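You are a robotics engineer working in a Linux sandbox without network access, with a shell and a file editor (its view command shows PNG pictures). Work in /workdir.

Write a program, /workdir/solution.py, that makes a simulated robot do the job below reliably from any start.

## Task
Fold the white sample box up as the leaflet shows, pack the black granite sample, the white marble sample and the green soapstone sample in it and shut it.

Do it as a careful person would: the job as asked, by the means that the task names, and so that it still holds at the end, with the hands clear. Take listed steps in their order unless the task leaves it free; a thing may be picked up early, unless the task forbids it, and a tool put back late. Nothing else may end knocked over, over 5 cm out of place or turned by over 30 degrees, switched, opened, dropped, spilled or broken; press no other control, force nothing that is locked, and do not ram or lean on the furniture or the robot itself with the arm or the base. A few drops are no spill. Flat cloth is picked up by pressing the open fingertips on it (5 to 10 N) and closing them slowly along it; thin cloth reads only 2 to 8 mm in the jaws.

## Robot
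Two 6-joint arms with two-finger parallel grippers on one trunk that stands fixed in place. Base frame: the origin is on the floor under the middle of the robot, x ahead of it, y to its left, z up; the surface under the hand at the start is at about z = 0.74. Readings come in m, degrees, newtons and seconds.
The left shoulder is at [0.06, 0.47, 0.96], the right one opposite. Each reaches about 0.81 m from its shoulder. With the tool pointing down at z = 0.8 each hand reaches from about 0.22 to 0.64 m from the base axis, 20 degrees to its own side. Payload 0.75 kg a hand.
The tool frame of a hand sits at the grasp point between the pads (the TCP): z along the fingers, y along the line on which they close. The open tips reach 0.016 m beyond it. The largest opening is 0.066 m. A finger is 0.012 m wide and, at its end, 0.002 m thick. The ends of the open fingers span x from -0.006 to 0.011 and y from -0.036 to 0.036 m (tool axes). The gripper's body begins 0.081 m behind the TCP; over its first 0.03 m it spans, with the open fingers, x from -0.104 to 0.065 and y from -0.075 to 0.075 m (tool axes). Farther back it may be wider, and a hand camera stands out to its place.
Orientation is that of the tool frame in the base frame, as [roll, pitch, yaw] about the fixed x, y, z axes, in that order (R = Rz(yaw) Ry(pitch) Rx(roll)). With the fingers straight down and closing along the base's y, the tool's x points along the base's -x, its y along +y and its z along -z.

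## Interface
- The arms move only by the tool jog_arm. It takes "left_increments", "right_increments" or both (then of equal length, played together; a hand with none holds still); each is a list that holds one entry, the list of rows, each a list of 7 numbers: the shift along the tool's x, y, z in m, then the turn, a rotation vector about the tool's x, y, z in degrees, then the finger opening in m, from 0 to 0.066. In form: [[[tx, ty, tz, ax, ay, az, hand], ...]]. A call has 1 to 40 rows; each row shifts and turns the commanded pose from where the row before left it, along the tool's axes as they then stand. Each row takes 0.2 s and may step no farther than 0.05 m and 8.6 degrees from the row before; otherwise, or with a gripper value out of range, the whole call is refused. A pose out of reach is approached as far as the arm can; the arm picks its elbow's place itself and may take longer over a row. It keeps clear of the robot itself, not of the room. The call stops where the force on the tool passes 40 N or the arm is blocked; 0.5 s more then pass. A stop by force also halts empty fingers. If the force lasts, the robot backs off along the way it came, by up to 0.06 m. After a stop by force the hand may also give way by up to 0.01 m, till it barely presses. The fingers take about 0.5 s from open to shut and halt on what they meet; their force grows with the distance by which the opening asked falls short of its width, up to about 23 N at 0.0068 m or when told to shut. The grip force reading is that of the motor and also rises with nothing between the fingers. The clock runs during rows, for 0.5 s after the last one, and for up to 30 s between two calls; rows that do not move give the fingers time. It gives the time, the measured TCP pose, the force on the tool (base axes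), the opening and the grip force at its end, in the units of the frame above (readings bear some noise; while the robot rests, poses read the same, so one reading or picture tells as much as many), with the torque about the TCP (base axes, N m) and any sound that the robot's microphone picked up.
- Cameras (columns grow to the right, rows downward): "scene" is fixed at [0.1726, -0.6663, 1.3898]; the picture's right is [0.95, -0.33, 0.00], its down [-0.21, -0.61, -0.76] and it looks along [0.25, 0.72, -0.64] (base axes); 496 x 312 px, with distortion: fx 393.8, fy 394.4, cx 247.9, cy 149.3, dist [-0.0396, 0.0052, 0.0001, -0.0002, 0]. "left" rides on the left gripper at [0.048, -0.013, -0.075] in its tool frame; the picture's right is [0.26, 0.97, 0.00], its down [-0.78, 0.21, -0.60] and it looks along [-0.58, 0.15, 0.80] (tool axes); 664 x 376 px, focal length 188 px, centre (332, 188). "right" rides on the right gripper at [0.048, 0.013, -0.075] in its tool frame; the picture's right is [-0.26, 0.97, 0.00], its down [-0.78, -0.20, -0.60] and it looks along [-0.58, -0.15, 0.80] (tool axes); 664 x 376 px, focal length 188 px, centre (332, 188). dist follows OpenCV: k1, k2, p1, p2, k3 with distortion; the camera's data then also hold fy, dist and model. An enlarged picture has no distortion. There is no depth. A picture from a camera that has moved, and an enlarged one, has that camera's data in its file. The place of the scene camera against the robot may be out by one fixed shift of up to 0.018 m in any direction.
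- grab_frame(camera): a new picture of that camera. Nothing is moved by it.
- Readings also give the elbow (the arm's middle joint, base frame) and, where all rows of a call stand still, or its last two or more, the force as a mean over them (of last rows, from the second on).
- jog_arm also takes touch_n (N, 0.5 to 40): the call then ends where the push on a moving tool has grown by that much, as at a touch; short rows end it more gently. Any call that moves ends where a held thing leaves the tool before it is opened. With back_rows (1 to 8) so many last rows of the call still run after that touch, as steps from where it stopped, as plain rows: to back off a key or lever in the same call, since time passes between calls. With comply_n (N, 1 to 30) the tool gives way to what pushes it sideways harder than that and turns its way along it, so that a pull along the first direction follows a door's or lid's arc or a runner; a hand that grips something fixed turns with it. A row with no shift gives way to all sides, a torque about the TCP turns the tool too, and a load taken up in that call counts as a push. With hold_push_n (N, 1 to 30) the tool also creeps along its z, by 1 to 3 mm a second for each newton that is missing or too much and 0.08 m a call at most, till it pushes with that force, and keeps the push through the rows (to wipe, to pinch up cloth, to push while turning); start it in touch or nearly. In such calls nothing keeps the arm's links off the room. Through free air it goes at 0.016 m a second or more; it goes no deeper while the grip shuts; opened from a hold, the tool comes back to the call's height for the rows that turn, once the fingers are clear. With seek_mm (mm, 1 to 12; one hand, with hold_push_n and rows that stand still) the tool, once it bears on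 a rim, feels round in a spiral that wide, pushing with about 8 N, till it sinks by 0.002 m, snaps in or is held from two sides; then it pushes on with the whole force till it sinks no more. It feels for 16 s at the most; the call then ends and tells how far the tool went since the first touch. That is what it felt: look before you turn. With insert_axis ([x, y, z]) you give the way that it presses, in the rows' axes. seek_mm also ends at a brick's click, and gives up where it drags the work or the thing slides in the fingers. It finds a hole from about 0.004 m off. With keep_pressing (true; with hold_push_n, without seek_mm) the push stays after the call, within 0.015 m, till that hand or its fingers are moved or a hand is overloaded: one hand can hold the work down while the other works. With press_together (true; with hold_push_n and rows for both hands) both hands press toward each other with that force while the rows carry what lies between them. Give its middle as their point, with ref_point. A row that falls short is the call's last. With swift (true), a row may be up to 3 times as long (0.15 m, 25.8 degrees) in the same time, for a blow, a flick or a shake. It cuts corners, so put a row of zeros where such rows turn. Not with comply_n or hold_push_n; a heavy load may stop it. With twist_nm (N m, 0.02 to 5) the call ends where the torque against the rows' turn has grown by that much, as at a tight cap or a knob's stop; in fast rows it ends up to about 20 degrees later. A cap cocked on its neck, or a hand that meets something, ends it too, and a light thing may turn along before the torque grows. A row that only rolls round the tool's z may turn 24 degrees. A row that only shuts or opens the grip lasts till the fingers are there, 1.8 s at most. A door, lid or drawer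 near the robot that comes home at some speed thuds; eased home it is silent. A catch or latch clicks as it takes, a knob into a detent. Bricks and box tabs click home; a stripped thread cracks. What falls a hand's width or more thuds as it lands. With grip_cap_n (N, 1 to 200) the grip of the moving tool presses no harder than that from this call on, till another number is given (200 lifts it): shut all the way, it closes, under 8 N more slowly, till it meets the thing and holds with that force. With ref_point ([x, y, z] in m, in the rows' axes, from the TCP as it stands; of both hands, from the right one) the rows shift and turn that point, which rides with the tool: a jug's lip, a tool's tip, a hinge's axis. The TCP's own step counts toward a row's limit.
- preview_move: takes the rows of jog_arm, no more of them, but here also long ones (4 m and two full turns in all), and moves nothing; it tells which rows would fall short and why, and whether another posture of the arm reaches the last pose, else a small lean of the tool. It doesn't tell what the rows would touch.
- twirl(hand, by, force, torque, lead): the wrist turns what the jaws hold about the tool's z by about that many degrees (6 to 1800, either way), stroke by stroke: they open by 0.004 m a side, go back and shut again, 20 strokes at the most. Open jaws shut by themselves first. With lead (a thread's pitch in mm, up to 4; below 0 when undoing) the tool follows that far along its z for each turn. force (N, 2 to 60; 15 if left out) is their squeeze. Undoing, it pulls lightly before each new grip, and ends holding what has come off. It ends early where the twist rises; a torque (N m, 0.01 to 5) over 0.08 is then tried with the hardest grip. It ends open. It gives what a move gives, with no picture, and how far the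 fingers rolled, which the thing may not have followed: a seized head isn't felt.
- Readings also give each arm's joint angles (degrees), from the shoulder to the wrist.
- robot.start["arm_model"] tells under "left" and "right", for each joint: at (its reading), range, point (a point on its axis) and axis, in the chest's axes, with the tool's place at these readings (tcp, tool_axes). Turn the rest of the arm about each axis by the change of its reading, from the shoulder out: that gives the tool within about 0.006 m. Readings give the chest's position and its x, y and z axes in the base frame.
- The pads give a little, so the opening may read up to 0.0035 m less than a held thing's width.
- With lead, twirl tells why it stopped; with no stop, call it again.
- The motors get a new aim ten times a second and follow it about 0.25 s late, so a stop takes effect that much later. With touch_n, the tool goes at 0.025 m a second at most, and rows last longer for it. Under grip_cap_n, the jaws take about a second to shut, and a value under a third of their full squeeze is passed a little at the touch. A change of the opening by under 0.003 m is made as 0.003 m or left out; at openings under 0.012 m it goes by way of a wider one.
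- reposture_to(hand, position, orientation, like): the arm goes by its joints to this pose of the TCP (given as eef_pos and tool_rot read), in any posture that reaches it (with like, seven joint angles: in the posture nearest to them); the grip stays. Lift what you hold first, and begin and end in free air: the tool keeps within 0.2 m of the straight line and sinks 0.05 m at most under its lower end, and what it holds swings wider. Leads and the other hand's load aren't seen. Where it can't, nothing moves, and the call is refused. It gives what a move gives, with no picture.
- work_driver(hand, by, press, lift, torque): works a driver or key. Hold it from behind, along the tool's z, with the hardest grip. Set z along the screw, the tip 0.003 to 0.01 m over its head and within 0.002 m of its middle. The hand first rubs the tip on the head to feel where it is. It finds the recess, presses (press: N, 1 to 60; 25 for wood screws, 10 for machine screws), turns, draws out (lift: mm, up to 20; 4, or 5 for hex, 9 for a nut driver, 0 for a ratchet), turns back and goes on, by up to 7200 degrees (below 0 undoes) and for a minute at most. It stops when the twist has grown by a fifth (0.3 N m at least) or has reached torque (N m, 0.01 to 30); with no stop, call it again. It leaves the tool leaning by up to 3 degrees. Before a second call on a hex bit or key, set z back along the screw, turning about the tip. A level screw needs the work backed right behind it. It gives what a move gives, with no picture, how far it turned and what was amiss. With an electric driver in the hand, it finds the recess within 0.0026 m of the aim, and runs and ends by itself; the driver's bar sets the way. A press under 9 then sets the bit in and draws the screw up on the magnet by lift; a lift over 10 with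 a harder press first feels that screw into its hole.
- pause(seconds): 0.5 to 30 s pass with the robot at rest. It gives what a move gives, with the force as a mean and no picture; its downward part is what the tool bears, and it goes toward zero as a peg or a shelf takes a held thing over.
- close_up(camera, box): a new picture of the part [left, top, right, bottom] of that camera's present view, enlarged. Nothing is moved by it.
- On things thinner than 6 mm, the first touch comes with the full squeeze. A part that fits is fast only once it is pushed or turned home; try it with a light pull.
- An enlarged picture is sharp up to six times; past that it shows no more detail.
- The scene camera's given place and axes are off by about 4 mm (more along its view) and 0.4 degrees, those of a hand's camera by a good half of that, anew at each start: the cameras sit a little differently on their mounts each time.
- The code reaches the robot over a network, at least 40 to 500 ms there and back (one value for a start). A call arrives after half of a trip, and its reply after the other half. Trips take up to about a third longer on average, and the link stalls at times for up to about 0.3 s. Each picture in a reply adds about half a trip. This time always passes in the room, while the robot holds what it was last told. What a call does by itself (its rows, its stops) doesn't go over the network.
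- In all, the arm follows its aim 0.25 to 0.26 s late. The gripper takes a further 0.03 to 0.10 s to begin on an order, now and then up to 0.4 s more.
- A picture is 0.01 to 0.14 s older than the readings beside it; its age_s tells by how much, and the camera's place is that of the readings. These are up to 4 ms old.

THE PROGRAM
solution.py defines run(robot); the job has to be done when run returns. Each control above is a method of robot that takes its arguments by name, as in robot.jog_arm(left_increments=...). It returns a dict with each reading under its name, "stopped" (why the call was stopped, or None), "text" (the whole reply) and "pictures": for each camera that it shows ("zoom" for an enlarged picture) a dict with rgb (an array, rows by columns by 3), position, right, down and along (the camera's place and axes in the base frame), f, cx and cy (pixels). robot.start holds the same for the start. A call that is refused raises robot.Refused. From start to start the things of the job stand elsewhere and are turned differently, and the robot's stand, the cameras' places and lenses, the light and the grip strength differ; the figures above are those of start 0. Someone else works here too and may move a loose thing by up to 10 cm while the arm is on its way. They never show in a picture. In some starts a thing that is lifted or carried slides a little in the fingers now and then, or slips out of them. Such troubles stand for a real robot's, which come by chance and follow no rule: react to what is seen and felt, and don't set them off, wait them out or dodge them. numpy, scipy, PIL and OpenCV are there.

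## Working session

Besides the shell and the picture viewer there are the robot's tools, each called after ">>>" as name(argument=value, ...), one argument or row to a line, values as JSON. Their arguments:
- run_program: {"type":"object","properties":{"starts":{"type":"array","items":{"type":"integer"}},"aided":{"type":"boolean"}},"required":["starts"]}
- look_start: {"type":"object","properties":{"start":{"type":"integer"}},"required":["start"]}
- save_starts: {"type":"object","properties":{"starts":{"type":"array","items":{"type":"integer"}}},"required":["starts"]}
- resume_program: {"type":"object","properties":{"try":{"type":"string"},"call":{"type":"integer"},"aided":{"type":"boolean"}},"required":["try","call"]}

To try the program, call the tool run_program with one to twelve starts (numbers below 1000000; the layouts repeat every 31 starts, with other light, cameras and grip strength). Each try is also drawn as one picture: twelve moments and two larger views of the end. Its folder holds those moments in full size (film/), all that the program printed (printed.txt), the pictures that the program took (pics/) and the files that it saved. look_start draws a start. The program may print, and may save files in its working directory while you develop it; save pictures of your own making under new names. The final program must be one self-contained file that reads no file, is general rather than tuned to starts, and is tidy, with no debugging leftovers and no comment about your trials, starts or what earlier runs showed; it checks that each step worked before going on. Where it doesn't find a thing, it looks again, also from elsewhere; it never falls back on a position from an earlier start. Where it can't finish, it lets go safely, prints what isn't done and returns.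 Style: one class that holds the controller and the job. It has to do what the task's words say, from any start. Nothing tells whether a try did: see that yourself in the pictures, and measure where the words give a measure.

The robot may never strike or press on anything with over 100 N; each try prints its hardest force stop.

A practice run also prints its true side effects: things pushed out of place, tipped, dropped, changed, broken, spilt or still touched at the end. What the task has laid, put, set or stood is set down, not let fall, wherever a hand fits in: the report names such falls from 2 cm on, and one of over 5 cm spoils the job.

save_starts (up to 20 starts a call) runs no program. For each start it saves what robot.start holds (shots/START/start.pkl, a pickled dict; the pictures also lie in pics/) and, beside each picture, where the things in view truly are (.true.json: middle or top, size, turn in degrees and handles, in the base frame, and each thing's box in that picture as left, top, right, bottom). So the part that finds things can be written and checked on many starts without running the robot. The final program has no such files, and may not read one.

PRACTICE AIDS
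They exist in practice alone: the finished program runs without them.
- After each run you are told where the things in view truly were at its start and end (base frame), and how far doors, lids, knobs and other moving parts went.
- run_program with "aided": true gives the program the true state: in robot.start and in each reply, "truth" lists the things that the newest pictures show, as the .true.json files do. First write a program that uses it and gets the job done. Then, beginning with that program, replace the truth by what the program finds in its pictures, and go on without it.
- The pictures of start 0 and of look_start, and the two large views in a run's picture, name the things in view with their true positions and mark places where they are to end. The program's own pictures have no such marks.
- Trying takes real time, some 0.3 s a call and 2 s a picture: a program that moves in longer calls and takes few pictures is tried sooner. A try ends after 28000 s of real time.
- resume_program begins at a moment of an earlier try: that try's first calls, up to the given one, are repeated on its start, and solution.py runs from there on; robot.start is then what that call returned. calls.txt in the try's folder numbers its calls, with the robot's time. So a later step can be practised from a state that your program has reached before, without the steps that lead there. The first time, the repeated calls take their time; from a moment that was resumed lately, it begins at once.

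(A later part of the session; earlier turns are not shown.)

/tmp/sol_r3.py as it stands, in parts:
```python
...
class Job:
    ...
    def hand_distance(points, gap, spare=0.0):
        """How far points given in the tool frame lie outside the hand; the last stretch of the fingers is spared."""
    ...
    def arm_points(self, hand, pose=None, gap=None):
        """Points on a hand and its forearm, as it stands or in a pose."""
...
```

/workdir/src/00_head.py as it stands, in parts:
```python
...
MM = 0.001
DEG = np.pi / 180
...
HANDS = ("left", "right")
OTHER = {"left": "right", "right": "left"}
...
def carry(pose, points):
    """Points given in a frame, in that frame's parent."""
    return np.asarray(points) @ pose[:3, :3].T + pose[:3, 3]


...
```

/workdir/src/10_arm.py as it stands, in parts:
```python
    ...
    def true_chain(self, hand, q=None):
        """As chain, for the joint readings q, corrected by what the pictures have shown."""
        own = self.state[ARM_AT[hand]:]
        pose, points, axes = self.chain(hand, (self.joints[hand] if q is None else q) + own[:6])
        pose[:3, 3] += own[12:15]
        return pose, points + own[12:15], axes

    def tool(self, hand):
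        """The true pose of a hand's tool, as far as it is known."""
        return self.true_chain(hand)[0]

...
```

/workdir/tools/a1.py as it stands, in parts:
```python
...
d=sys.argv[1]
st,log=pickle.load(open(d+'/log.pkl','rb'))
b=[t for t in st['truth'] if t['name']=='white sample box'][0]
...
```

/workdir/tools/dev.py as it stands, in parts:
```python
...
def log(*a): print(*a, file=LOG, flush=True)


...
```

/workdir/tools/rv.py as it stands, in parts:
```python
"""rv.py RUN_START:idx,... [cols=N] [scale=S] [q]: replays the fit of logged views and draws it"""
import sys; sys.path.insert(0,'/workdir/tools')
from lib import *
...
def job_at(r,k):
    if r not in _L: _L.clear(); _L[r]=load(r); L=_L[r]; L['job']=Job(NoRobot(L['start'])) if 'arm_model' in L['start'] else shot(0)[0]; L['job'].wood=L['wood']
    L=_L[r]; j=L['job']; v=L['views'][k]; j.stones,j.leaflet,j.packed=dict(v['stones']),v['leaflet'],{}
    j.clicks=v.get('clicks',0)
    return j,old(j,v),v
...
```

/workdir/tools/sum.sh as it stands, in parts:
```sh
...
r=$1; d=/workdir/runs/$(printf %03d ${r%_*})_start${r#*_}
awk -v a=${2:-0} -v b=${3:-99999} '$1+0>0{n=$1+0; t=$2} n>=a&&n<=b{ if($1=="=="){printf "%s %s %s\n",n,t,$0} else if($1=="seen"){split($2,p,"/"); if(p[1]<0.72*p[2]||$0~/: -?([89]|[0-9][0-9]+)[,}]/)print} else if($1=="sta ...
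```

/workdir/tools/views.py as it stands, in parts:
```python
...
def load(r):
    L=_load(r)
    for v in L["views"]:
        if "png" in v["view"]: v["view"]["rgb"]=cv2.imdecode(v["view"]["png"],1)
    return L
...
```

```bash
cd /workdir; cat tools/dev.py | head -120; grep -h -o "would meet [a-z' ]*" runs/05[2-9]*/log.txt runs/06*/log.txt | sort | uniq -c
```

```text
import pickle
np.set_printoptions(precision=1, suppress=True, linewidth=200)
SHORT = {"front": "front wall", "top": "wall top", "inner": "inner wall", "back": "back wall", "lid": "lid", "flap": "lid flap"}
for _e, _w in (("R", "right"), ("L", "left")):
    SHORT.update({"side" + _e: _w + " side", "front ear" + _e: _w + " front ear", "back ear" + _e: _w + " back ear", "wing" + _e: _w + " lid wing"})


LOG = open("log.txt", "w")
def log(*a): print(*a, file=LOG, flush=True)


class Spy:
    def __init__(s, robot):
        s.r, s.start, s.Refused, s.n, s.truth, s.job, s.last = robot, robot.start, robot.Refused, 0, {}, None, {}
        s.rec = []; s.keep(robot.start)
    def keep(s, r):
        s.fresh = set()
        for t in r.get("truth") or []:
            s.truth[t["name"]] = t; s.fresh.add(t["name"])
        if "t" in r: s.t = r["t"]
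    def __getattr__(s, name):
        def call(**k):
            r = getattr(s.r, name)(**k); s.n += 1; s.keep(r)
            import sys
            f, who = sys._getframe(1), []
            while f and len(who) < 2:
                if f.f_code.co_name not in ("play", "move_both", "move", "sweep_through", "take", "run", "<module>", "<dictcomp>", "<listcomp>"): who.append((f.f_code.co_name, f.f_lineno))
                f = f.f_back
            o = f"{s.n} t{s.t:.0f} " + (f"{who[1][0]}:{who[1][1]} {who[0][0]}" if len(who) > 1 else "")
            j = s.job
            for h in HANDS:
                if h + "_increments" in k and j is not None:
                    back = np.linalg.inv(j.box()); q = j.solve(h, j.read_pose(r, h))[0]
                    tip = carry(back @ j.true_chain(h, q)[0], TIP); want = carry(back @ j.true_chain(h, j.goal[h])[0], TIP)
                    s.rec.append(dict(n=s.n, h=h, q=q, cmd=j.solve(h, j.command[h])[0], goal=j.goal[h].copy(), load=j.load[h].copy(), head=j.heading[h].copy(), band=j.band[h].copy(), F=r[h + "_wrist_force"], M=r[h + "_moment"], stopped=r["stopped"], gap=r[h + "_finger_gap"], grip=r[h + "_grip_force"]))
                    fm = lambda v: ",".join("%.0f" % x for x in v)
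                    o += f" {h[0].upper()} tip {fm(tip / MM)} miss {fm((tip - want) / MM)} F {fm(back[:3, :3] @ r[h + '_wrist_force'])} g{r[h + '_finger_gap'] / MM:.1f}"
            if "camera" in k: o += " " + k["camera"]
            now = {n: s.truth["white sample box " + w]["now"] for n, w in SHORT.items() if "white sample box " + w in s.fresh}
            o += "".join(f" {n}={v:.1f}" for n, v in now.items() if abs(v - s.last.get(n, 0)) > .8)
            s.last.update({n: v for n, v in now.items() if abs(v - s.last.get(n, 0)) > .8})
            b = s.truth.get("white sample box")
            if b and (b["centre"][:2], b["yaw"], b["tilt"]) != s.last.get("box"):
                s.last["box"] = (b["centre"][:2], b["yaw"], b["tilt"]); o += f" box {b['centre'][0] * 1e3:.0f},{b['centre'][1] * 1e3:.0f},{b['yaw'] % 360:.0f}" + (f" tilt{b['tilt']}" if b["tilt"] else "")
            extra = [l for l in r["text"].split("\n") if l and l != "taken" and not l.startswith(("left_", "right_", "chest", "t:", "stops so far", "left joints", "right joints"))]
            log(o, ("!! " + " | ".join(extra)[:200]) if extra else "")
            return r
        return call


class Dev(Job):
    SKIP = ("robot", "views", "reply", "marks", "edges", "skin", "corners", "blind")
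    def __init__(s, robot):
        s.views, s.marks, s.stage = [], {}, 0
        super().__init__(Spy(robot)); s.robot.job = s
    def true_folds(s):
        return {n: s.robot.truth["white sample box " + w]["now"] for n, w in SHORT.items() if "white sample box " + w in s.robot.fresh}
    def true_box(s):
        b = s.robot.truth.get("white sample box")
        return b and (b["centre"], b["yaw"], b["tilt"])
    def take(s, hand):
        p = s.robot.grab_frame(camera=hand)["pictures"][hand]
        import cv2
        s.views.append(dict(n=s.robot.n, view=dict({k: v for k, v in p.items() if k != "rgb"}, hand=hand, png=cv2.imencode(".png", p["rgb"])[1]), state=s.state.copy(), cov=s.cov.astype("f4"), truth=s.true_folds(), box=s.true_box(), joints=dict(s.joints), gaps={h: s.opening(h) for h in HANDS}, clicks=s.clicks, stones=dict(s.stones), leaflet=s.leaflet, tstones={n: s.robot.truth.get(w) for n, w in STONES.items()}))
        return s.prepare(hand, p)
    def errors(s):
        t = s.true_box()
        if not t: return np.zeros(3), {}
        e = np.r_[(s.state[BOX_AT:BOX_AT + 2] - t[0][:2]) / MM, (s.state[BOX_AT + 2] / DEG - t[1] + 180) % 360 - 180]
        return e, {n: round(s.fold(n) - a) for n, a in s.true_folds().items() if abs(s.fold(n) - a) > 2.5}
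    def observe(s, v, *a):
        a, b = super().observe(v, *a)
        log("   seen %d/%d" % ((a & b).sum(), a.sum()), "v%d" % (len(s.views) - 1), *s.errors())
        return a, b
    def fit_box(s, view, outcomes=({},), *a, **k):
        s.views[-1].setdefault("fit", (s.state.copy(), s.cov.astype("f4"), outcomes, a))
        return super().fit_box(view, outcomes, *a, **k)
    def spot_stone(s, view, name, within=None):
        ok = super().spot_stone(view, name, within); t = s.robot.truth.get(STONES[name])
        if t and ok: p = s.stones[name]; log("     stone err", (p[:3, 3] - t["centre"]) / MM, round((np.arctan2(p[1, 0], p[0, 0]) / DEG - t["yaw"]) % 180 - 90))
        return ok
    def survey(s, hand, *o, **k):
        super().survey(hand, *o, **k)
        e, f = s.errors(); f = {n: d for n, d in f.items() if abs(d) > 8 and not (n in FRONT_EARS and s.fold("top") > 30) and not (n in ("top", "inner") and abs(f.get("top", 0) + f.get("inner", 0)) < 8)}
        if FIX and (f or np.hypot(*e[:2]) > 15):
            log("FIX", e, f); print("FIX", s.robot.n, e, f)
            for n in f: s.expect(n, s.true_folds()[n], 1)
            if np.hypot(*e[:2]) > 15: s.state[BOX_AT:BOX_AT + 3] -= e * (MM, MM, DEG); s.doubt_box(.002, .01)
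        log("   folds", {n: round(s.fold(n)) for n in NAMES if abs(s.fold(n)) > 2})
    def work(s, *tasks):
        def marked(step):
            def go(tries):
                s.note(s.robot.pause(seconds=.5)); s.mark(); return step(tries)
            return go
        super().work(*[(a, b, marked(c)) for a, b, c in tasks])
    def mark(s):
        import zlib
        s.marks[str(s.robot.n)] = (s.robot.n, zlib.compress(pickle.dumps({k: v for k, v in s.__dict__.items() if k not in s.SKIP}))); log("MARK", s.robot.n)
    def stages(s):
        def staged(k, f):
            def go(): s.stage = k; f()
            return go
        return [(w, staged(k, f)) for k, (w, f) in enumerate(super().stages())][s.stage:LAST if s.robot.start["t"] > 1 or not RESUME else 9]
    def dump(s):
        pickle.dump(dict(start={k: v for k, v in s.robot.start.items()}, views=s.views, rec=s.robot.rec, marks=s.marks, wood=s.wood), open("log.pkl", "wb"))


def run(robot, kind=Dev):
    import base64, zlib, time
    if RESUME and robot.start["t"] > 1:
        job = kind.__new__(kind)
        saved = [(n, pickle.loads(zlib.decompress(base64.b64decode(b)))) for n, b in RESUME]
        n, d = min(saved, key=lambda e: sum(np.abs(Job.read_pose(robot.start, h) - e[1]["command"][h]).sum() for h in HANDS))
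        job.cramped, job.dice, job.whim = [], np.random.default_rng(0), 0.; job.__dict__.update(d)
        job.robot, job.views, job.marks, job.edges, job.skin, job.corners = Spy(robot), [], {}, job.model_edges(), job.model_skin(), job.model_corners()
        job.robot.n, job.reply, job.robot.job = n, robot.start, job
        job.blind = {h: job.finger_mask(dict(hand=h, grey=np.zeros((376, 664)), focal=188., centre=np.array([331.5, 187.5]))) for h in HANDS}
    else:
     30 would meet the other arm
```

```bash
cd /workdir; cat > tools/pressstat.py <<'E'
import sys; sys.path.insert(0,'/workdir/tools')
from rv import *
import re,os
rows=[]
for d in sorted(glob.glob('/workdir/runs/05[67]_start*')+glob.glob('/workdir/runs/06[1-9]_start*')):
    if not os.path.exists(d+'/log.pkl'): continue
    r=d.split('/')[-1].replace('_start','_').lstrip('0'); L=load(r)
    if 'arm_model' not in L['start']: continue
    rec={(x['n'],x['h']):x for x in L['rec']}
    prev=''; task=''
    for l in open(d+'/log.txt'):
        if l.startswith('=='): task=l.split()[3]
        m=re.match(r'(\d+) t\d+ \w+:\d+ (\w+) ([LR]) tip (\S+) miss (\S+)',l)
        if not m: continue
        if m[2]=='press' and prev!='press' and prev!='set_gap':
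            x=rec[int(m[1]),'left' if m[3]=='L' else 'right']
            st=re.search(r'limit at (\d+)',l)
            rows.append((float(st[1]) if st else x['F'][2],r,m[1],task,np.round(x['q']/DEG),m[5],np.round(x['F']),np.round(x['load']/DEG,1),np.round(x['band'][:,1]/DEG,1)))
        prev=m[2]
rows.sort(key=lambda r:r[0]); f=np.array([r[0] for r in rows]); print(len(f),np.percentile(f,[0,5,25,50,75,95,100]))
for r in rows[:3]+rows[-14:]: print(*r)
E
python3 tools/pressstat.py; grep -h "would meet" runs/05[67]*/log.txt runs/06[12]*/log.txt -H | sed -E 's/runs.0//; s/_start/_/; s/.log.txt//; s/ t[0-9]+ / /; s/!!.*row ([0-9]+) \(row.*short by/ row \1 short/' | cut -c1-150
```

```text
211 [13.5 15.  18.5 23.3 25.2 27.9 52. ]
13.5 56_12 32 sideL [ 43.  59.  55.  17.  47. -29.] 1,3,0 [17.  8. 14.] [ 2.9  3.1  2.2 -0.4  2.3 -0.2] [0.3 0.7 0.4 0.3 0.1 0.3]
13.6 57_12 30 sideL [ 43.  59.  55.  17.  48. -28.] 2,3,1 [18.  9. 14.] [ 2.9  3.1  2.2 -0.4  2.3 -0.2] [0.3 0.8 0.4 0.3 0.1 0.3]
14.1 57_19 272 wingL [ 34.  46.  79.  16.  44. -39.] 2,2,-0 [13.  1. 14.] [ 2.4  2.7  1.9 -0.3  1.6 -0.1] [0.2 0.7 0.3 0.1 0.2 0.3]
27.6 62_114 407 flap [43. 38. 96. -0. 46. 64.] 1,1,1 [ -9. -12.  28.] [ 0.9  1.9  0.7  0.3 -1.   0.1] [0.3 0.6 0.2 0.  0.2 0.3]
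27.7 62_123 352 flap [ 44.  30. 111. -11.  34.  86.] 0,1,0 [-6. 10. 28.] [ 0.7  1.7  0.6  0.4 -0.7 -0. ] [0.3 0.5 0.4 0.1 0.1 0.3]
27.8 62_77 164 inner [36. 42. 87.  6. 57. 26.] 2,1,0 [-6. 11. 28.] [ 1.9  2.   0.9  0.5 -1.2  0.1] [0.3 0.6 0.3 0.2 0.  0.3]
28.0 56_18 362 flap [35. 37. 97.  0. 44. 50.] 1,-0,1 [ -7. -12.  28.] [ 1.4  1.9  0.8  0.5 -0.8  0.1] [0.2 0.4 0.3 0.1 0.1 0.1]
28.3 56_13 22 sideR [ 49.  34. 103.   1.  42. 118.] 1,-2,0 [-12.   9.  28.] [-1.   1.8  0.7 -0.4 -0.8  0.1] [0.3 0.3 0.4 0.2 0.2 0.3]
28.5 62_114 69 sideR [ 52.  26. 119.  -2.  33. 112.] -0,-1,1 [-9.  7. 28.] [-0.5  1.5  0.4 -0.2 -0.9  0.1] [0.3 0.3 0.3 0.2 0.2 0.3]
28.6 57_12 74 sideR [ 57.  32. 107.  -4.  39. 115.] 1,-1,1 [-8.  9. 29.] [-0.7  1.8  0.6 -0.2 -0.8  0. ] [0.3 0.4 0.4 0.1 0.1 0.3]
28.8 56_18 332 wingR [ 58.  34. 103.  -6.  44. 168.] -1,1,1 [-10.  -7.  29.] [-1.9  2.   1.  -0.5 -0.1  0. ] [0.2 0.3 0.3 0.2 0.2 0.3]
34.8 62_113 128 sideR [  29.   26.  140.   96.   35. -162.] -1,-2,2 [-14.   5.  35.] [-1.   1.2  0.1  0.  -3.5  0.3] [0.3 0.4 0.3 0.1 0.1 0.2]
41.0 62_113 97 sideR [  30.   26.  141.   97.   36. -164.] 0,-2,2 [-1.  2.  4.] [-1.   1.3  0.1  0.  -3.5  0.3] [0.3 0.4 0.3 0.1 0.1 0.2]
47.0 62_113 80 sideR [  30.   26.  141.   98.   36. -165.] 0,-1,3 [-1. -0.  3.] [-1.   1.2  0.1  0.  -3.5  0.3] [0.3 0.4 0.3 0.2 0.2 0.2]
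48.0 62_113 113 sideR [  35.   22.  140.   92.   26. -153.] -0,-1,3 [-2. -1.  3.] [-1.   1.3  0.3 -0.2 -2.8  0.3] [0.3 0.4 0.3 0.1 0.1 0.3]
51.0 62_113 142 sideR [  35.   22.  140.   91.   26. -153.] 0,-1,3 [0. 3. 8.] [-1.   1.3  0.3 -0.2 -2.8  0.3] [0.2 0.4 0.3 0.1 0.1 0.2]
52.0 62_113 67 sideR [  30.   26.  141.   98.   35. -164.] 1,-3,2 [2. 2. 5.] [-1.   1.3  0.1  0.  -3.5  0.3] [0.3 0.4 0.3 0.2 0.1 0.2]
56_12:229 park:1467 travel R tip 113,12,128 miss 180,-369,-86 F 1,-8,-4 g50.4  row 4 short 0.01 m and 0.0 degrees)
56_12:230 park:1467 travel R tip 113,12,128 miss 2,13,43 F 0,-7,-3 g50.4  row 1 short 0.026 m and 2.0 degrees)
56_12:234 recover:2131 free_hands R tip 114,10,141 miss 1,-2,2 F -0,-12,-1 g50.4  row 1 short 0.005 m and 0.0 degrees)
56_12:235 park:1467 travel R tip 114,10,141 miss 182,-370,-73 F -0,-12,-2 g50.4  row 1 short 0.031 m and 1.0 degrees)
56_12:236 park:1467 travel R tip 114,10,141 miss -0,-3,-19 F -1,-13,-2 g50.4  row 1 short 0.028 m and 1.0 degrees)
56_12:240 recover:2131 free_hands R tip 115,13,148 miss 1,2,-4 F -0,-2,-6 g50.4  row 1 short 0.005 m and 0.0 degrees)
56_12:241 park:1467 travel R tip 116,12,149 miss 183,-368,-65 F -0,-1,-6 g50.4  row 1 short 0.027 m and 1.0 degrees)
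56_12:242 park:1467 travel R tip 116,12,149 miss 1,-8,-18 F 0,-0,-5 g50.4  row 1 short 0.027 m and 1.0 degrees)
56_12:246 recover:2131 free_hands R tip 118,12,158 miss 2,-0,-2 F -0,-0,-5 g50.4  row 1 short 0.005 m and 0.0 degrees)
56_12:247 park:1467 travel R tip 118,12,159 miss 186,-369,-55 F 0,0,-5 g50.4  row 1 short 0.031 m and 1.0 degrees)
56_12:248 park:1467 travel R tip 118,12,160 miss 0,-2,-18 F -0,-0,-4 g50.4  row 1 short 0.029 m and 1.0 degrees)
56_12:252 _run_code:88 free_hands R tip 119,10,173 miss 1,-1,2 F -0,-5,-3 g50.4  row 1 short 0.004 m and 0.0 degrees)
56_17:248 <lambda>:2111 poke R tip -100,31,17 miss -8,-3,-53 F -6,-8,-6 g0.0 back earL=165.2  row 2 short 0.006 m and 0.0 degrees)
56_17:251 stroke_by:1197 free_hands R tip -99,31,17 miss 0,0,-83 F -1,0,-0 g0.0  row 1 short 0.019 m and 1.0 degrees)
57_21:297 park:1504 travel R tip 50,45,90 miss 299,-180,-124 F 8,-10,-3 g49.6 front=72.4 back=1.5 box 352,-8,125 tilt2  row 5 short 0.011 m and 0.0 de
61_91:243 <lambda>:2234 poke R tip -92,29,17 miss -0,-5,-54 F -5,-9,-7 g0.0 back earL=157.4  row 2 short 0.007 m and 0.0 degrees)
61_91:244 stroke_by:1254 free_hands L tip 34,-2,5 miss -1,-2,2 F 2,-3,23 g0.0  row 1 short 0.013 m and 2.0 degrees)
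61_91:246 stroke_by:1254 free_hands R tip -92,30,20 miss -1,0,-80 F -6,-8,-8 g0.0  row 1 short 0.02 m and 1.0 degrees)
61_91:248 stroke_by:1254 free_hands L tip 34,-2,5 miss 0,0,-95 F 2,-2,23 g0.0  row 1 short 0.019 m and 1.0 degrees)
61_91:250 stroke_by:1254 free_hands R tip -92,29,20 miss 0,0,-80 F -4,-7,-7 g0.0  row 1 short 0.021 m and 1.0 degrees)
62_100:191 set_up:1591 let_go R tip 37,24,26 miss -2,3,-37 F -3,-8,-6 g0.0 box 467,98,165  row 5 short 0.006 m and 0.0 degrees)
62_100:195 recover:2271 free_hands R tip 37,24,65 miss -0,0,-35 F 0,1,-6 g0.0  row 4 short 0.009 m and 0.0 degrees)
62_107:228 pinch:1685 let_go R tip 40,22,18 miss -0,2,-45 F -3,-18,-7 g0.0 box 483,99,144  row 4 short 0.007 m and 0.0 degrees)
62_107:232 recover:2271 free_hands R tip 42,25,59 miss 1,2,-41 F -1,-6,-5 g0.0  row 4 short 0.014 m and 1.0 degrees)
62_107:234 recover:2271 free_hands L tip 24,-130,100 miss -1,50,0 F -11,1,-4 g66.0  row 1 short 0.019 m and 1.0 degrees)
62_107:235 recover:2271 free_hands R tip 42,24,61 miss 0,-50,1 F -2,-6,-5 g0.0  row 1 short 0.014 m and 1.0 degrees)
62_113:50 station:1426 slide L tip -106,28,6 miss -18,-81,-3 F 12,-11,4 g1.9 box 386,134,169  row 4 short 0.004 m and 1.0 degrees)
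62_114:214 set_up:1591 let_go R tip 37,23,36 miss -2,2,-27 F 5,-13,-5 g0.0 box 394,101,137  row 5 short 0.011 m and 0.0 degrees)
62_114:218 recover:2271 free_hands R tip 38,26,73 miss 1,3,-27 F 1,-2,-5 g0.0  row 4 short 0.008 m and 0.0 degrees)
62_114:220 recover:2271 free_hands L tip 8,-127,96 miss 13,48,0 F -2,2,-4 g65.9  row 1 short 0.016 m and 1.0 degrees)
```

```bash
cd /workdir; d=runs/062_start107; awk '$1+0>0{n=$1+0} n>=222&&n<=300' $d/log.txt | grep -v 'folds {\|found\|amiss\|MARK\|roll\|worth' | sed -E 's/^([0-9]+) t[0-9]+ [a-zA-Z_<>]+:[0-9]+ /\1 /' | cut -c1-170 | awk 'NR>=45&&NR<=88'
```

```text
259 hook L tip -5,-107,67 miss -0,-0,-2 F -16,-5,-4 g45.0 front=30.2 top=12.3 inner=29.3 
260 hook L tip -3,-52,90 miss 2,0,0 F 13,-0,1 g36.3 front=80.0 top=7.6 inner=22.1 front earL=86.3 box 482,99,145 
261 hook L tip -3,-36,88 miss 2,-1,0 F 5,-1,4 g33.5 front=93.0 front earR=100.0 front earL=100.5 
262 hook L tip -2,-36,87 miss 2,-1,-1 F 9,-0,4 g33.5 
263 hook L tip -2,-44,116 miss 2,-2,-6 F 2,1,-5 g33.2 front=47.4 top=0.9 inner=13.7 front earR=88.4 front earL=83.8 
264 travel L tip 94,16,112 miss -1,-4,1 F -2,-0,4 g66.0 
265 look_over left 
   seen 224/234 v39 [-2.6  2.5  0.3] {'inner': -4}
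== tuck the inner wall down 0
266 go 
  station [479.4 101.5 145.3] [420. 100. 145.] -4.01 2.67
267 let_go R tip -38,19,62 miss 1,-1,-1 F 1,-8,-5 g0.0 box 484,100,145 
  choose left 10 room 14.2
268 travel R tip -118,443,213 miss 2,0,-1 F -3,-7,1 g0.0 
269 travel L tip 118,-6,68 miss -1,-2,-1 F -4,1,2 g60.1 
270 set_up left 
   seen 143/153 v40 [-3.2  2.   0.4] {'top': 3, 'inner': -4}
271 slide L tip 111,-5,14 miss -0,-1,3 F 9,-3,4 g60.1 
272 slide L tip 109,-5,11 miss -2,-1,1 F 9,-4,3 g1.9 sideR=89.3 box 486,99,145 
273 slide L tip 157,28,11 miss -3,-4,1 F -9,5,-4 g1.9 box 428,100,145 
274 set_gap L tip 158,29,11 miss -2,-3,1 F -7,3,-4 g47.7 sideR=84.8 
275 slide L tip 160,30,69 miss -0,-2,-2 F 1,-1,-6 g47.7 
276 travel L tip 30,24,119 miss -1,0,0 F 12,-2,0 g65.7 
277 look_over left 
   seen 161/165 v41 [-2.6  0.2  0.6] {'inner': -4}
  choose right 36 room 8.0
278 travel L tip 212,-130,217 miss -0,3,3 F -7,-1,0 g65.7 
279 travel R tip -111,-4,68 miss 7,-0,-2 F 1,3,4 g59.8 
280 set_up right 
   seen 141/141 v42 [-1.7  3.4  0.7] {}
281 clamp R tip -110,-8,13 miss 2,-4,2 F 2,17,4 g59.8 
282 clamp R tip -111,-4,7 miss 1,0,-4 F -0,-2,-0 g1.9 front=46.3 sideL=89.5 front earL=86.4 box 427,100,145 
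283 hold_down R tip -110,-2,7 miss 1,2,-0 F -3,-16,14 g1.9 box 426,100,145 
284 let_go R tip -111,-2,7 miss 0,2,-3 F -2,-14,-0 g1.9 box 427,100,144 
285 set_gap R tip -111,-3,8 miss 1,1,-2 F 0,4,-0 g49.6 box 427,100,145 
286 let_go R tip -112,-5,64 miss -0,-1,-3 F -3,-14,-5 g49.6 box 427,100,144 
  choose right 2 room 7.4
287 travel R tip 81,-8,96 miss -33,-4,27 F -4,18,1 g59.5 
288 travel R tip 109,-5,68 miss -5,-1,-1 F 0,-5,3 g59.5 
289 set_up right 
   seen 53/76 v43 [-1.7  2.1  1.4] {'front earL': -3}
290 clamp R tip 112,-5,13 miss 0,-2,2 F -4,16,4 g59.5 
291 clamp R tip 111,-5,12 miss -0,-1,1 F 4,-12,-1 g1.9 sideR=88.2 box 428,99,144 
292 hold_down R tip 110,-4,13 miss -1,-1,6 F 5,-19,16 g1.9 
```

```bash
cd /workdir; d=runs/062_start107; awk '$1+0>0{n=$1+0} n>=293&&n<=322' $d/log.txt | grep -v 'folds {\|found\|amiss\|MARK\|roll\|worth' | sed -E 's/^([0-9]+) t[0-9]+ [a-zA-Z_<>]+:[0-9]+ /\1 /' | cut -c1-200 | head -42; sed -n 480,600p src/40_fold.py
```

```text
293 travel L tip 4,-160,81 miss -1,1,-2 F -4,0,3 g43.7 box 427,98,144 
294 set_up left 
   seen 45/50 v44 [-0.4  1.3  1.1] {'front earL': -3}
295 tuck L tip 3,-160,48 miss -2,1,-1 F 14,3,2 g43.7 
296 follow L tip 5,-90,51 miss 1,-15,-4 F -11,-12,12 g42.8 front=91.1 top=6.0 inner=14.7 front earR=100.8 sideL=88.4 front earL=100.8 box 426,96,144 
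297 tuck L tip 6,-86,56 miss 2,-12,-7 F -19,-13,-4 g42.2 sideR=91.0 front earR=105.8 front earL=105.6 box 424,94,143 tilt2 
298 follow L tip 4,-85,51 miss -1,-11,-4 F -7,-10,12 g42.8 sideR=89.0 front earR=109.3 front earL=108.5 box 424,93,142 
299 tuck L tip 5,-81,58 miss 0,-7,-4 F -17,-14,-2 g41.8 top=7.2 sideR=92.0 box 422,89,141 tilt4 
300 follow L tip 1,-81,51 miss -4,-7,-3 F -10,-9,11 g42.8 top=5.8 inner=11.7 sideR=89.4 front earR=111.2 front earL=110.1 box 421,89,140 
301 tuck L tip 4,-75,57 miss -1,-1,-5 F -20,-15,-6 g41.5 inner=10.4 sideR=91.0 front earL=111.3 box 416,86,138 tilt3 
302 follow L tip 3,-75,54 miss -1,-1,0 F -11,-8,12 g43.1 inner=13.7 box 416,86,138 tilt2 
303 follow L tip 2,-78,50 miss -3,-23,5 F -14,-8,6 g49.6 top=7.5 inner=15.9 sideR=89.8 front earR=108.5 front earL=108.2 box 416,86,138 
304 follow L tip -2,-116,38 miss -6,-58,9 F -0,-9,18 g43.4 front=43.3 top=14.7 inner=43.4 front earR=88.4 front earL=84.7 
305 follow L tip 1,-80,51 miss -3,-24,6 F 6,-4,1 g49.6 front=90.7 top=3.4 inner=15.0 front earR=91.6 sideL=87.1 front earL=91.6 
306 follow L tip -2,-118,36 miss -7,-60,7 F -9,-12,16 g43.1 front=39.4 top=13.3 inner=49.0 front earR=88.4 front earL=83.8 
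307 follow L tip -3,-124,13 miss -8,-58,6 F 2,-13,8 g34.1 front=3.4 top=11.5 inner=105.3 
UPSET in stroke
308 free_hands R tip 114,-1,12 miss -1,4,5 F -2,17,25 g2.8 inner=106.3 box 415,86,138 
309 set_gap L tip -3,-124,13 miss -8,-58,5 F 2,-13,6 g34.1 top=10.6 
310 free_hands L tip 7,-109,72 miss 10,15,-28 F -5,5,-18 g33.5 front=60.8 top=2.4 inner=63.4 back=1.9 sideR=92.0 wingR=2.1 sideL=86.2 front earL=85.8 box 428,91,142 tilt9 
311 set_gap R tip 105,-3,6 miss -9,1,-1 F 1,-7,16 g15.2 front=54.2 inner=69.0 back=3.7 sideR=86.7 front earL=84.7 box 428,88,140 tilt15 
312 free_hands R tip 102,-3,94 miss -4,0,-6 F 1,-4,-6 g14.6 front=41.0 top=3.7 inner=79.7 back=1.2 sideR=84.4 box 438,91,139 tilt17 
313 set_gap L tip -1,-125,95 miss 2,-1,-5 F -0,0,-5 g32.9 
314 travel R tip -159,411,213 miss 3,1,-1 F -3,-8,0 g14.6 box 439,91,139 tilt17 
315 travel L tip 28,15,109 miss 2,-2,-7 F -18,2,-2 g66.0 front=38.7 top=2.7 inner=65.8 front earL=83.7 box 343,-23,147 tilt19 
316 look_over left 
   seen 2/218 v45 [ 84.4 124.4  -1.5] {'front': 11, 'top': 48, 'inner': -18, 'sideR': 5}
   seen 0/191 v45 [ 83.6 123.4  -1.7] {'front': 11, 'top': 48, 'inner': -14, 'sideR': 5, 'sideL': -9, 'front earL': -152, 'back earL': -9}
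   seen 2/54 v45 [  5.4 -18.4  -1.9] {'front': 11, 'top': 15, 'inner': -21, 'sideR': 5}
   seen 8/23 v45 [ -0.2 -22.1  -1.9] {'front': 11, 'top': 48, 'inner': -14, 'sideR': -70, 'front earR': -40, 'sideL': -58, 'front earL': -33}
317 travel L tip 22,-89,179 miss 0,0,-2 F -0,-0,-5 g66.0 front=28.8 top=1.3 inner=58.4 back=-2.8 box 337,38,134 tilt13 
318 look_over left 
   seen 19/166 v46 [80.  59.9  6.3] {'front': 21, 'top': 51, 'inner': -19, 'back': 3, 'sideR': 5}
   seen 13/193 v46 [86.5 61.  11.8] {'front': 21, 'top': 51, 'inner': -10, 'back': 3, 'sideR': -77, 'front earR': -50, 'back earR': -75, 'sideL': -6, 'front earL': -11, 'back earL': -71}
   seen 50/116 v46 [ 11.9 -25.8  -2.2] {'front': 23, 'top': 48, 'inner': -9, 'back': 3, 'sideR': 5}
   seen 65/120 v46 [ 10.8 -22.6  -1.7] {'front': 23, 'top': 49, 'inner': -11, 'back': 3, 'sideR': -76, 'front earR': -48, 'back earR': -41, 'front earL': -3, 'back earL': -78}
319 travel L tip 216,-130,218 miss 1,2,4 F -7,-1,1 g66.0 lid=-1.4 
320 travel R tip -82,30,120 miss 7,1,-2 F 3,14,1 g65.7 
321 look_over right 
   seen 1/169 v47 [89.3 61.4 11.2] {'front': 18, 'top': 3, 'inner': -48, 'back': 3, 'sideR': 5}
   seen 2/200 v47 [89.2 62.2 11.1] {'front': 18, 'top': 3, 'inner': -48, 'back': 3, 'sideR': -12, 'back earR': -15, 'sideL': 16, 'front earL': 15}
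   seen 47/180 v47 [-5.  14.1  4.1] {'front': 19, 'top': 10, 'inner': -39, 'back': 3, 'sideR': 4}
                (89, 96, 52, 38, 6, 0)]
        schedule = [dict(zip(("front", "top", "inner"), key)) for key in keys]
        panels = [np.linalg.inv(flat) @ self.crease("inner", folds) for folds in schedule]
        tips = [carry(panel, (key[3] * MM, 0, -CARD / 2)) for panel, key in zip(panels, keys)]
        pushes = [flat[:3, :3] @ (key[4] * panel[:3, 2] + key[5] * EX) for panel, key in zip(panels, keys)]
        rolls = np.array([-20] * 7 + [-18, -15, -6, TUCK_ROLL])
        gaps = np.array([44] * 5 + [46, 50, 47, 45, 40, 36]) * MM
        run_up = max(carry(panels[0], (WIDTH["inner"], 0, 0))[0] - tips[0][0], 0) + 10 * MM
        if sprung:
            rolls[:5], run_up = (-35, -35, -35, -32, -25), 0.04
            gaps = np.array([46, 46, 46, 44, 40, 36, 42, 40, 37, 28, 29]) * MM
            for k, angle in enumerate(np.linspace(front, 91, 3)):
                schedule[k]["front"], roll = angle, rolls[k + 2] * DEG
                wall = np.linalg.inv(flat) @ self.crease("front", schedule[k])
                tips[k] = carry(wall, (36 * MM, 0, -CARD / 2)) - (gaps[k + 2] + 2 * MM) * turn(EY * -roll)[:, 0]
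                pushes[k] = (2 + 2 * k) * flat[:3, :3] @ wall[:3, 2]
        start = tips[0] + run_up * EX
        tips = np.array([start + 0.035 * EZ, start, *tips, (-25 * MM, 0, 4 * MM)])
        held = carry(np.linalg.inv(flat), self.holding[1][:3, 3])[1] if self.holding else 0
        ways, cost = [], []
        for along, lean, flip in itertools.product((0, 20, -20), range(-36, 37, 9), (1, -1)):
            axes = flat[:3, :3] @ Rotation.from_rotvec(np.outer(-rolls * DEG, EY)).as_matrix()
            axes = axes @ turn(EX * lean * DEG) @ np.c_[flip * EY, flip * EX, -EZ]
            corner = TIP + EX * 4.5 * MM * np.clip(-axes[0, 2, 0] * 8, -1, 1) - np.outer(flip * (gaps / 2 + 2 * MM), EY)
            ways.append(self.poses_at(carry(flat, tips + along * MM * EY), axes, corner))
            cost.append(0.1 * abs(lean) * MM + 0.05 * abs(along * MM - 0.35 * held))
        return dict(ways=np.array(ways), cost=np.array(cost), gaps=gaps,
                    pushes=[0 * EZ] * 2 + pushes + [2 * flat[:3, 0] - 4 * EZ],
                    folds=schedule[:1] * 2 + schedule + schedule[-1:], touched=("front", "top", "inner"),
                    hands=[hand], held=len(gaps), sprung=sprung)

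    def tuck(self):
        """Rolls the inner wall over the front ears and squeezes it against the front wall."""
        holder = self.lid_hand()
        near, far = sorted(SIDES, key=lambda name: self.crease(name)[0, 3])
        self.station([self.tuck_stroke(OTHER[holder]), self.clamp_stroke(near, holder), self.clamp_stroke(far)], 2)
        self.clamp(far)
        self.let_go()
        self.expect(far, 82, 3)
        self.clamp(near, holder)
        self.expect(near, 90, 2)
        hand, poses, stroke = self.set_up(lambda: self.tuck_stroke(OTHER[holder]))
        inward = self.box()[:3, 1]

        def follow(first, last):
            """Goes through a part of the stroke. Tells how far the wall has held the hand back."""
            part = slice(first, last + 1)
            with contextlib.suppress(Slip):
                self.move(hand, poses[part], 0.006, stroke["gaps"][part], stroke["pushes"][part])
            return -self.miss(hand, poses[last]) @ inward

        self.move(hand, poses[1], 0.012, stroke["gaps"][1], free=True)
        with self.stroke_by(hand, UNBENT, HALF_BENT, SPRUNG) as outcomes:
            lag = follow(2, 4)
            for force in (7, 10, 13):
                if lag > 5 * MM and not stroke["sprung"]:
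                    self.move(hand, [poses[3], raised(poses[4], 8 * MM)], 0.006, push=np.outer([4, force], inward))
                    lag = follow(4, 4)
            if follow(5, 6) > 25 * MM:
                raise Upset("the inner wall does not give")
            outcomes.reverse()
            follow(7, 8)
            for _ in range(2):
                if self.miss(hand, poses[8])[2] > 8 * MM:
                    follow(6, 6)
                    follow(7, 8)
            if abs(follow(9, 10)) > 20 * MM or self.miss(hand, poses[-1])[2] > 15 * MM:
                raise Upset("the fingers do not get astride the front wall")
            if self.squeeze(hand, poses[-1]):
                outcomes.insert(0, TUCKED)
            self.let_go()

    def squeeze(self, hand, astride):
        """Squeezes the double wall shut and draws its inner layer down, so that the tabs find their slots.

        Tells whether the wall is shut. The inner finger then backs away low down, so as not to lift the tabs again.
        """
        def nudge(pose, gap, up, out=0, **options):
            with contextlib.suppress(Upset):
                self.move(hand, [pose] * 2, 0.003, gap, self.box()[:3, :3] @ (0, -out, up), **options)

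        _, y, z = carry(np.linalg.inv(self.box()) @ astride, TIP) / MM
        middle = self.shifted(astride, 0, -67.5 - y, 8.5 - z)
        nudge(between(astride, middle, 0.3), 0.028, 0)
        middle = raised(middle, np.clip(8.5 * MM - self.tip_height(hand), -3 * MM, 2 * MM))
        for share, gap in ((0.6, 0.02), (0.85, 0.012), (1, 0)):
            nudge(between(astride, middle, share), gap, 2)
        for up, out in [(2, 0), (7, 0)] + 4 * [(0, 6), (9, 0), (0, -4)]:
            if self.opening(hand) > 9.5 * MM:
                nudge(middle, 0, up, out)
        low, done = raised(middle, -2 * MM), 6 * MM < self.opening(hand) < 11 * MM
        if done:
            for name, angle in dict(LOCKED, top=75, inner=103).items():
                self.expect(name, angle, 2)
            for force in (8, 15, 22, 27):
                if self.clicks < 2 and self.force(hand)[2] < 24:
                    nudge(low, 0, -force, grip_cap_n=SLIDING_GRIP)
        nudge(low, 0, -4)
        self.move(hand, [self.shifted(low, 0, y, 1) for y in (4, 12, 20)], 0.01, gap=[0.02, 0.045, OPEN],
                  grip_cap_n=200)
        self.move(hand, self.shifted(low, 0, 20, 90), 0.015)
        return done

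    def lid_hand(self):
        """The hand on the side toward which the lid lies."""
        return "left" if self.box()[1, 1] > 0 else "right"

    def press_stroke(self, x):
        """The shut fingers come down on the crest of the front wall."""
        low = self.poses_at(self.spot(x, -67, 48), self.attitudes(36, 12))
        cost = 8 * MM * (1 + low[:, 2, 2]) + 3 * MM * np.abs(low[:, :3, 1] @ self.box()[:3, 1])
        return dict(ways=np.stack([raised(low, 0.03), low], 1), cost=cost, gaps=[0.0] * 2, folds=[{}] * 2,
                    touched=("front", "top", "inner"))

    def reseat(self):
        """Takes the double wall anew, for when its tabs have come to stand beside their slots."""
        hand, poses, _ = self.set_up(lambda: self.clamp_stroke("front"))
        with self.stroke_by(hand, TUCKED, SPRUNG):
            self.move(hand, poses[1:], 0.012, free=True)
            self.squeeze(hand, poses[2])
```

```bash
cd /workdir; for d in runs/056_* runs/057_* runs/06[12]_*; do awk -v r=$(basename $d | sed 's/_start/_/') '/== tuck/{t=$NF} / tuck [LR] tip/&&!f{pre=$8} / follow [LR]/{ if(!f){f=1; k=0; printf "%s#%s pre %s", r,t,pre} k++; if(k<=2){s=""; for(i=12;i<=NF;i++) if($i~/^(top|inner)=/||$i~/^tilt/) s=s" "$i; printf " | %s F %s%s", $9,$11,s} } /look_over/&&f{f=0; print " n"k}' $d/log.txt; done | sed 's/pre miss//' | cut -c1-150
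```

```text
056_11#0  | 4,1,-2 F 6,-12,9 top=39.6 inner=30.8 | 0,-4,-1 F 7,-10,5 top=63.7 inner=26.1 n4
056_12#0  | 4,-3,-3 F 11,-10,10 top=41.7 inner=22.0 | -2,-10,-0 F 3,-4,6 top=67.8 inner=19.7056_13#0 pre miss | 5,-0,-5 F 8,-9,9 top=48.3 inner=21.8 |
056_16#0  | 6,-0,-5 F 7,-10,10 top=39.9 inner=31.1 | 1,-7,-6 F 7,-8,5 top=71.0 inner=26.3 n4
056_17#0  | 3,2,-1 F 7,-11,9 top=34.9 inner=29.6 | -3,-5,1 F 2,-3,3 top=60.0 inner=25.1 n4
056_18#0  | 6,1,-5 F 7,-10,9 top=41.4 inner=35.8 | 2,-5,-3 F 8,-7,6 top=63.0 inner=30.5 n4
056_5#0  | 4,-0,-1 F 7,-10,9 top=33.7 inner=27.6 | -0,-8,-0 F 10,-8,6 top=63.2 inner=22.9 n4
056_6#0  | 5,4,-3 F 7,-9,9 top=44.8 inner=27.0 | -0,-5,-1 F 9,-7,5 top=66.2 inner=22.3 n4
057_12#0  | 3,1,-5 F 8,-11,10 top=49.5 inner=25.7 | -2,-5,-1 F 8,-8,6 top=68.5 inner=22.3 n4
057_12#1  | 0,1,1 F 12,-15,4 | 4,-1,-5 F 10,-7,2 n4
057_17#0  | 1,1,-2 F 9,-9,9 top=37.7 inner=26.6 | -3,-8,0 F 8,-7,5 top=63.2 inner=22.3 n4
057_19#0  | 4,-9,-3 F -2,-10,14 top=22.1 inner=23.0 | -1,-19,1 F 15,-6,9 top=56.4 inner=21.4 n4
057_21#0  | 1,-9,-2 F -1,-9,11 top=14.0 inner=16.9 | -1,-32,5 F -5,-9,8 n6
057_21#1  | 0,6,-2 F -17,-8,-5 | 3,-4,-8 F -17,-4,-4 n4
057_21#3  | 1,5,-4 F -17,-5,-4 | 1,-3,-7 F 3,-2,-5 n4
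057_21#4  | 2,4,-3 F -7,-4,-4 | 2,-3,-6 F 1,-1,-4 n4
057_21#5  | 2,-18,-4 F -0,-11,16 top=8.8 | -3,-34,4 F 14,-11,14 n3
057_22#0  | 4,-0,-3 F 10,-10,10 top=42.1 inner=24.6 | -0,-9,-1 F 12,-8,6 top=68.4 inner=20.7 n4
057_23#0  | 4,-2,-5 F 7,-10,10 top=40.8 inner=32.4 | 0,-7,-5 F 8,-8,6 top=66.7 inner=28.0 n4
057_25#0  | 4,-3,-4 F 9,-10,11 top=41.6 inner=23.2 | -0,-10,-1 F 9,-6,6 top=67.9 inner=20.3 n4
057_27#0  | 2,1,-1 F 7,-8,9 top=35.2 inner=26.5 | -2,-5,-1 F 6,-6,5 top=63.3 inner=22.6 n4
057_28#0  | 6,7,-4 F 8,-6,8 top=49.3 inner=26.1 | 3,-5,-2 F 8,-5,5 top=70.0 inner=21.5 n4
057_30#0  | -4,3,-5 F -10,-9,9 top=40.2 inner=32.5 | 1,-7,-1 F -13,-6,5 top=59.2 inner=27.6 n4
057_30#1  | -2,3,-2 F -8,-7,0 | -2,-5,-6 F -13,-5,1 n4
057_30#2  | -1,4,1 F -13,-9,1 | -1,-4,-4 F -14,-6,3 n4
057_30#3  | -0,1,0 F -14,-10,2 | -2,-6,-5 F -15,-6,3 n4
057_30#4  | -1,1,1 F -12,-11,3 tilt1 | -0,-5,-4 F -13,-6,3 n4
057_30#5  | -1,1,-1 F -10,-9,1 tilt1 | -1,-5,-6 F -13,-6,2 n4
061_62#0  | 5,3,-4 F 8,-9,10 top=46.0 inner=25.3 | -0,-6,-2 F 9,-7,5 top=68.0 inner=21.0 n4
061_63#0  | 0,-0,-3 F 8,-6,9 top=47.2 inner=14.0 | -2,-16,1 F -2,-5,3 top=64.8 inner=12.3 n4
061_64#0  | -4,3,-4 F -10,-9,8 top=47.5 inner=25.5 | 1,-6,-1 F -11,-7,4 top=68.2 inner=21.0 n4
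061_65#0  | -5,-3,-5 F -10,-11,11 top=43.8 inner=25.8 | 0,-11,-2 F -10,-7,6 top=66.5 inner=22.7 n4
061_66#0  | -1,0,0 F -1,-9,8 top=30.3 inner=30.8 | -0,-4,-2 F 1,-12,5 top=63.0 inner=25.9 n4
061_71#0  | 3,1,-4 F 7,-10,8 top=48.6 inner=23.2 | -1,-3,-1 F 6,-6,5 top=68.9 inner=19.3 n4
061_86#0  | 5,5,-6 F 7,-6,8 top=58.8 inner=21.0 | 2,-5,-4 F 11,-7,5 top=76.3 inner=16.8 n4
061_88#0  | 7,2,-6 F 6,-8,8 top=52.1 inner=22.8 | -0,-6,-3 F -1,-2,3 top=69.8 inner=19.0 n4
061_91#0  | 5,0,-5 F 8,-12,10 top=49.6 inner=24.0 | -0,-5,-2 F 9,-8,6 top=68.6 inner=20.9 n4
062_100#0  | 5,6,-4 F 8,-8,8 top=52.5 inner=17.2 | -0,-5,-1 F 12,-5,5 top=71.4 inner=14.0 n4
062_101#0  | 2,-1,-3 F 6,-12,9 top=37.4 inner=28.1 | -1,-4,-1 F 8,-9,6 top=63.1 inner=24.3 n4
062_103#0  | 3,-6,-3 F 0,-8,11 top=40.8 inner=9.4 | 2,6,-4 F 3,-4,7 top=57.4 inner=11.2 n5
062_107#0  | 1,-15,-4 F -11,-12,12 top=6.0 inner=14.7 | -1,-11,-4 F -7,-10,12 n9
062_114#0  | -1,-8,-0 F -5,-9,11 top=22.0 inner=23.4 | -2,5,1 F -1,-4,9 top=35.8 inner=27.2 n5
062_123#0  | -5,1,-6 F -12,-9,8 top=46.6 inner=28.6 | -0,-8,-2 F -13,-6,6 top=63.6 inner=23.9 n4
062_63#0  | 3,-14,-6 F 4,-10,12 top=12.0 inner=13.2 | 1,-0,-3 F 9,-6,11 top=32.7 inner=24.3 n5
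062_77#0  | 4,-0,-4 F 11,-8,9 top=44.8 inner=25.3 | -1,-9,-2 F 11,-5,5 top=67.4 inner=20.9 n4
062_96#0  | -6,-3,-4 F -8,-11,12 top=42.9 inner=20.6 | -2,-9,-4 F -9,-6,6 top=74.2 inner=18.2 n4
```

```bash
cd /workdir; cat tools/rv.py | head -50; cat > tools/meet.py <<'E'
import sys; sys.path.insert(0,'/workdir/tools')
from rv import *
for r,n,h in [('56_17',248,'right'),('61_91',243,'right'),('61_91',244,'left'),('62_100',191,'right'),('62_100',195,'right'),('62_107',228,'right'),('62_107',232,'right'),('62_114',214,'right'),('62_114',218,'right'),('62_113',50,'left'),('57_21',297,'right'),('56_12',229,'right')]:
    L=load(r); k=max(i for i,v in enumerate(L['views']) if v['n']<=n); j,view,v=job_at(r,k)
    for hh in HANDS:
        x=[x for x in L['rec'] if x['h']==hh and x['n']<=n][-1]; j.joints[hh]=x['q']; j.gap[hh]=x['gap']
    j.state[:30]=0
    o=OTHER[h]; out=[]
    for a,b in ((h,o),(o,h)):
        P=j.tool(a); pts=j.arm_points(b); loc=carry(np.linalg.inv(P),pts); d=j.hand_distance(loc,j.gap[a]); i=d.argmin()
        out.append('%s-hand: %.0f to %s at %s'%(a[0],d[i]/MM,'fore' if i>=len(pts)-30 else 'hand',np.round(loc[i]/MM)))
    A,B=j.true_chain(h)[1],j.true_chain(o)[1]
    fa,fb=np.linspace(A[2],A[3],20),np.linspace(B[2],B[3],20)
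    print(r,n,*out,'| fore-fore %.0f wrist-wrist %.0f'%(np.linalg.norm(fa[:,None]-fb,axis=-1).min()/MM,np.linalg.norm(A[3]-B[3])/MM))
E
python3 tools/meet.py
```

```text
"""rv.py RUN_START:idx,... [cols=N] [scale=S] [q]: replays the fit of logged views and draws it"""
import sys; sys.path.insert(0,'/workdir/tools')
from lib import *
_L={}
def job_at(r,k):
    if r not in _L: _L.clear(); _L[r]=load(r); L=_L[r]; L['job']=Job(NoRobot(L['start'])) if 'arm_model' in L['start'] else shot(0)[0]; L['job'].wood=L['wood']
    L=_L[r]; j=L['job']; v=L['views'][k]; j.stones,j.leaflet,j.packed=dict(v['stones']),v['leaflet'],{}
    j.clicks=v.get('clicks',0)
    return j,old(j,v),v
def errs(j,v,least=2.5):
    t=v['box']; e=np.r_[(j.state[BOX_AT:BOX_AT+2]-t[0][:2])/MM,(j.state[BOX_AT+2]/DEG-t[1]+180)%360-180] if t else None
    return e,{n:round(j.fold(n)-a) for n,a in v['truth'].items() if abs(j.fold(n)-a)>least}
def replay(r,k):
    j,view,v=job_at(r,k); out={}
    obs=Job.observe
    def spy(view,*a): out['sf']=obs(j,view,*a); out['state']=j.state.copy(); return out['sf']
    j.observe=spy
    if 'fit' in v:
        st,cov,oc,a=v['fit']; j.state,j.cov=st.copy(),cov.astype(float); ok=j.fit_box(view,oc,*a)
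    else: ok=j.confirm(view)
    out['ok']=ok
    del j.observe
    j.state=out.get('state',j.state)
    return j,view,v,ok,out.get('sf')
def picture(j,view,v,sf):
    im=cv2.resize(v['view']['rgb'],None,fx=2,fy=2,interpolation=cv2.INTER_CUBIC); px=j.box_points(view,visible_only=False)[0]
    for p,s,f in zip(px,*sf):
        if s: cv2.circle(im,tuple(np.round((p*2+.5)*8).astype(int)),14,(0,200,0) if f else (255,0,0),-1,cv2.LINE_AA,3)
    return im
if __name__=='__main__':
    o=dict(a.split('=') for a in sys.argv[1:] if '=' in a); ims,ls=[],[]
    for a in sys.argv[1:]:
        if ':' not in a: continue
        r,_,idx=a.partition(':')
        for k in eval(f'np.r_[{idx}]'):
            j,view,v,ok,sf=replay(r,k); print(r,k,'fit' if 'fit' in v else 'confirm',ok,(sf[0]&sf[1]).sum(),sf[0].sum(),*errs(j,v))
            ims.append(picture(j,view,v,sf)); ls.append(f'{r}:{k}')
    sheet(ims,ls,int(o.get('cols',2)),float(o.get('scale',1.2)))
56_17 248 r-hand: -3 to hand at [  2.  71. -79.] l-hand: 7 to hand at [-113.    8. -108.] | fore-fore 197 wrist-wrist 197
61_91 243 r-hand: 1 to hand at [-17.  76. -81.] l-hand: 5 to hand at [-23.  30. -57.] | fore-fore 201 wrist-wrist 201
61_91 244 l-hand: 5 to hand at [-23.  30. -57.] r-hand: 1 to hand at [-18.  76. -81.] | fore-fore 201 wrist-wrist 201
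62_100 191 r-hand: 19 to hand at [-41. -44. -44.] l-hand: 19 to hand at [  49.  -93. -116.] | fore-fore 161 wrist-wrist 164
62_100 195 r-hand: 23 to hand at [-46. -48. -56.] l-hand: 25 to hand at [  48. -100. -104.] | fore-fore 162 wrist-wrist 165
62_107 228 r-hand: 19 to hand at [ -87.  -41. -126.] l-hand: 20 to hand at [ -24.  -76. -126.] | fore-fore 141 wrist-wrist 141
62_107 232 r-hand: 12 to hand at [-30. -80. -64.] l-hand: 12 to hand at [ -22.  -85. -118.] | fore-fore 145 wrist-wrist 145
62_114 214 r-hand: 25 to fore at [-131.  -34. -158.] l-hand: 28 to hand at [  58.  -99. -105.] | fore-fore 163 wrist-wrist 187
62_114 218 r-hand: 28 to fore at [-131.  -50. -125.] l-hand: 31 to hand at [  60. -106. -110.] | fore-fore 164 wrist-wrist 187
62_113 50 l-hand: 29 to hand at [  50.  104. -117.] r-hand: 27 to hand at [-30. -28.  12.] | fore-fore 201 wrist-wrist 228
57_21 297 r-hand: -9 to hand at [ -81.  -13. -114.] l-hand: -15 to hand at [  21.  -19. -174.] | fore-fore 134 wrist-wrist 141
56_12 229 r-hand: 25 to hand at [-47. -66. -40.] l-hand: 22 to hand at [ 83. -56. -90.] | fore-fore 175 wrist-wrist 187
```

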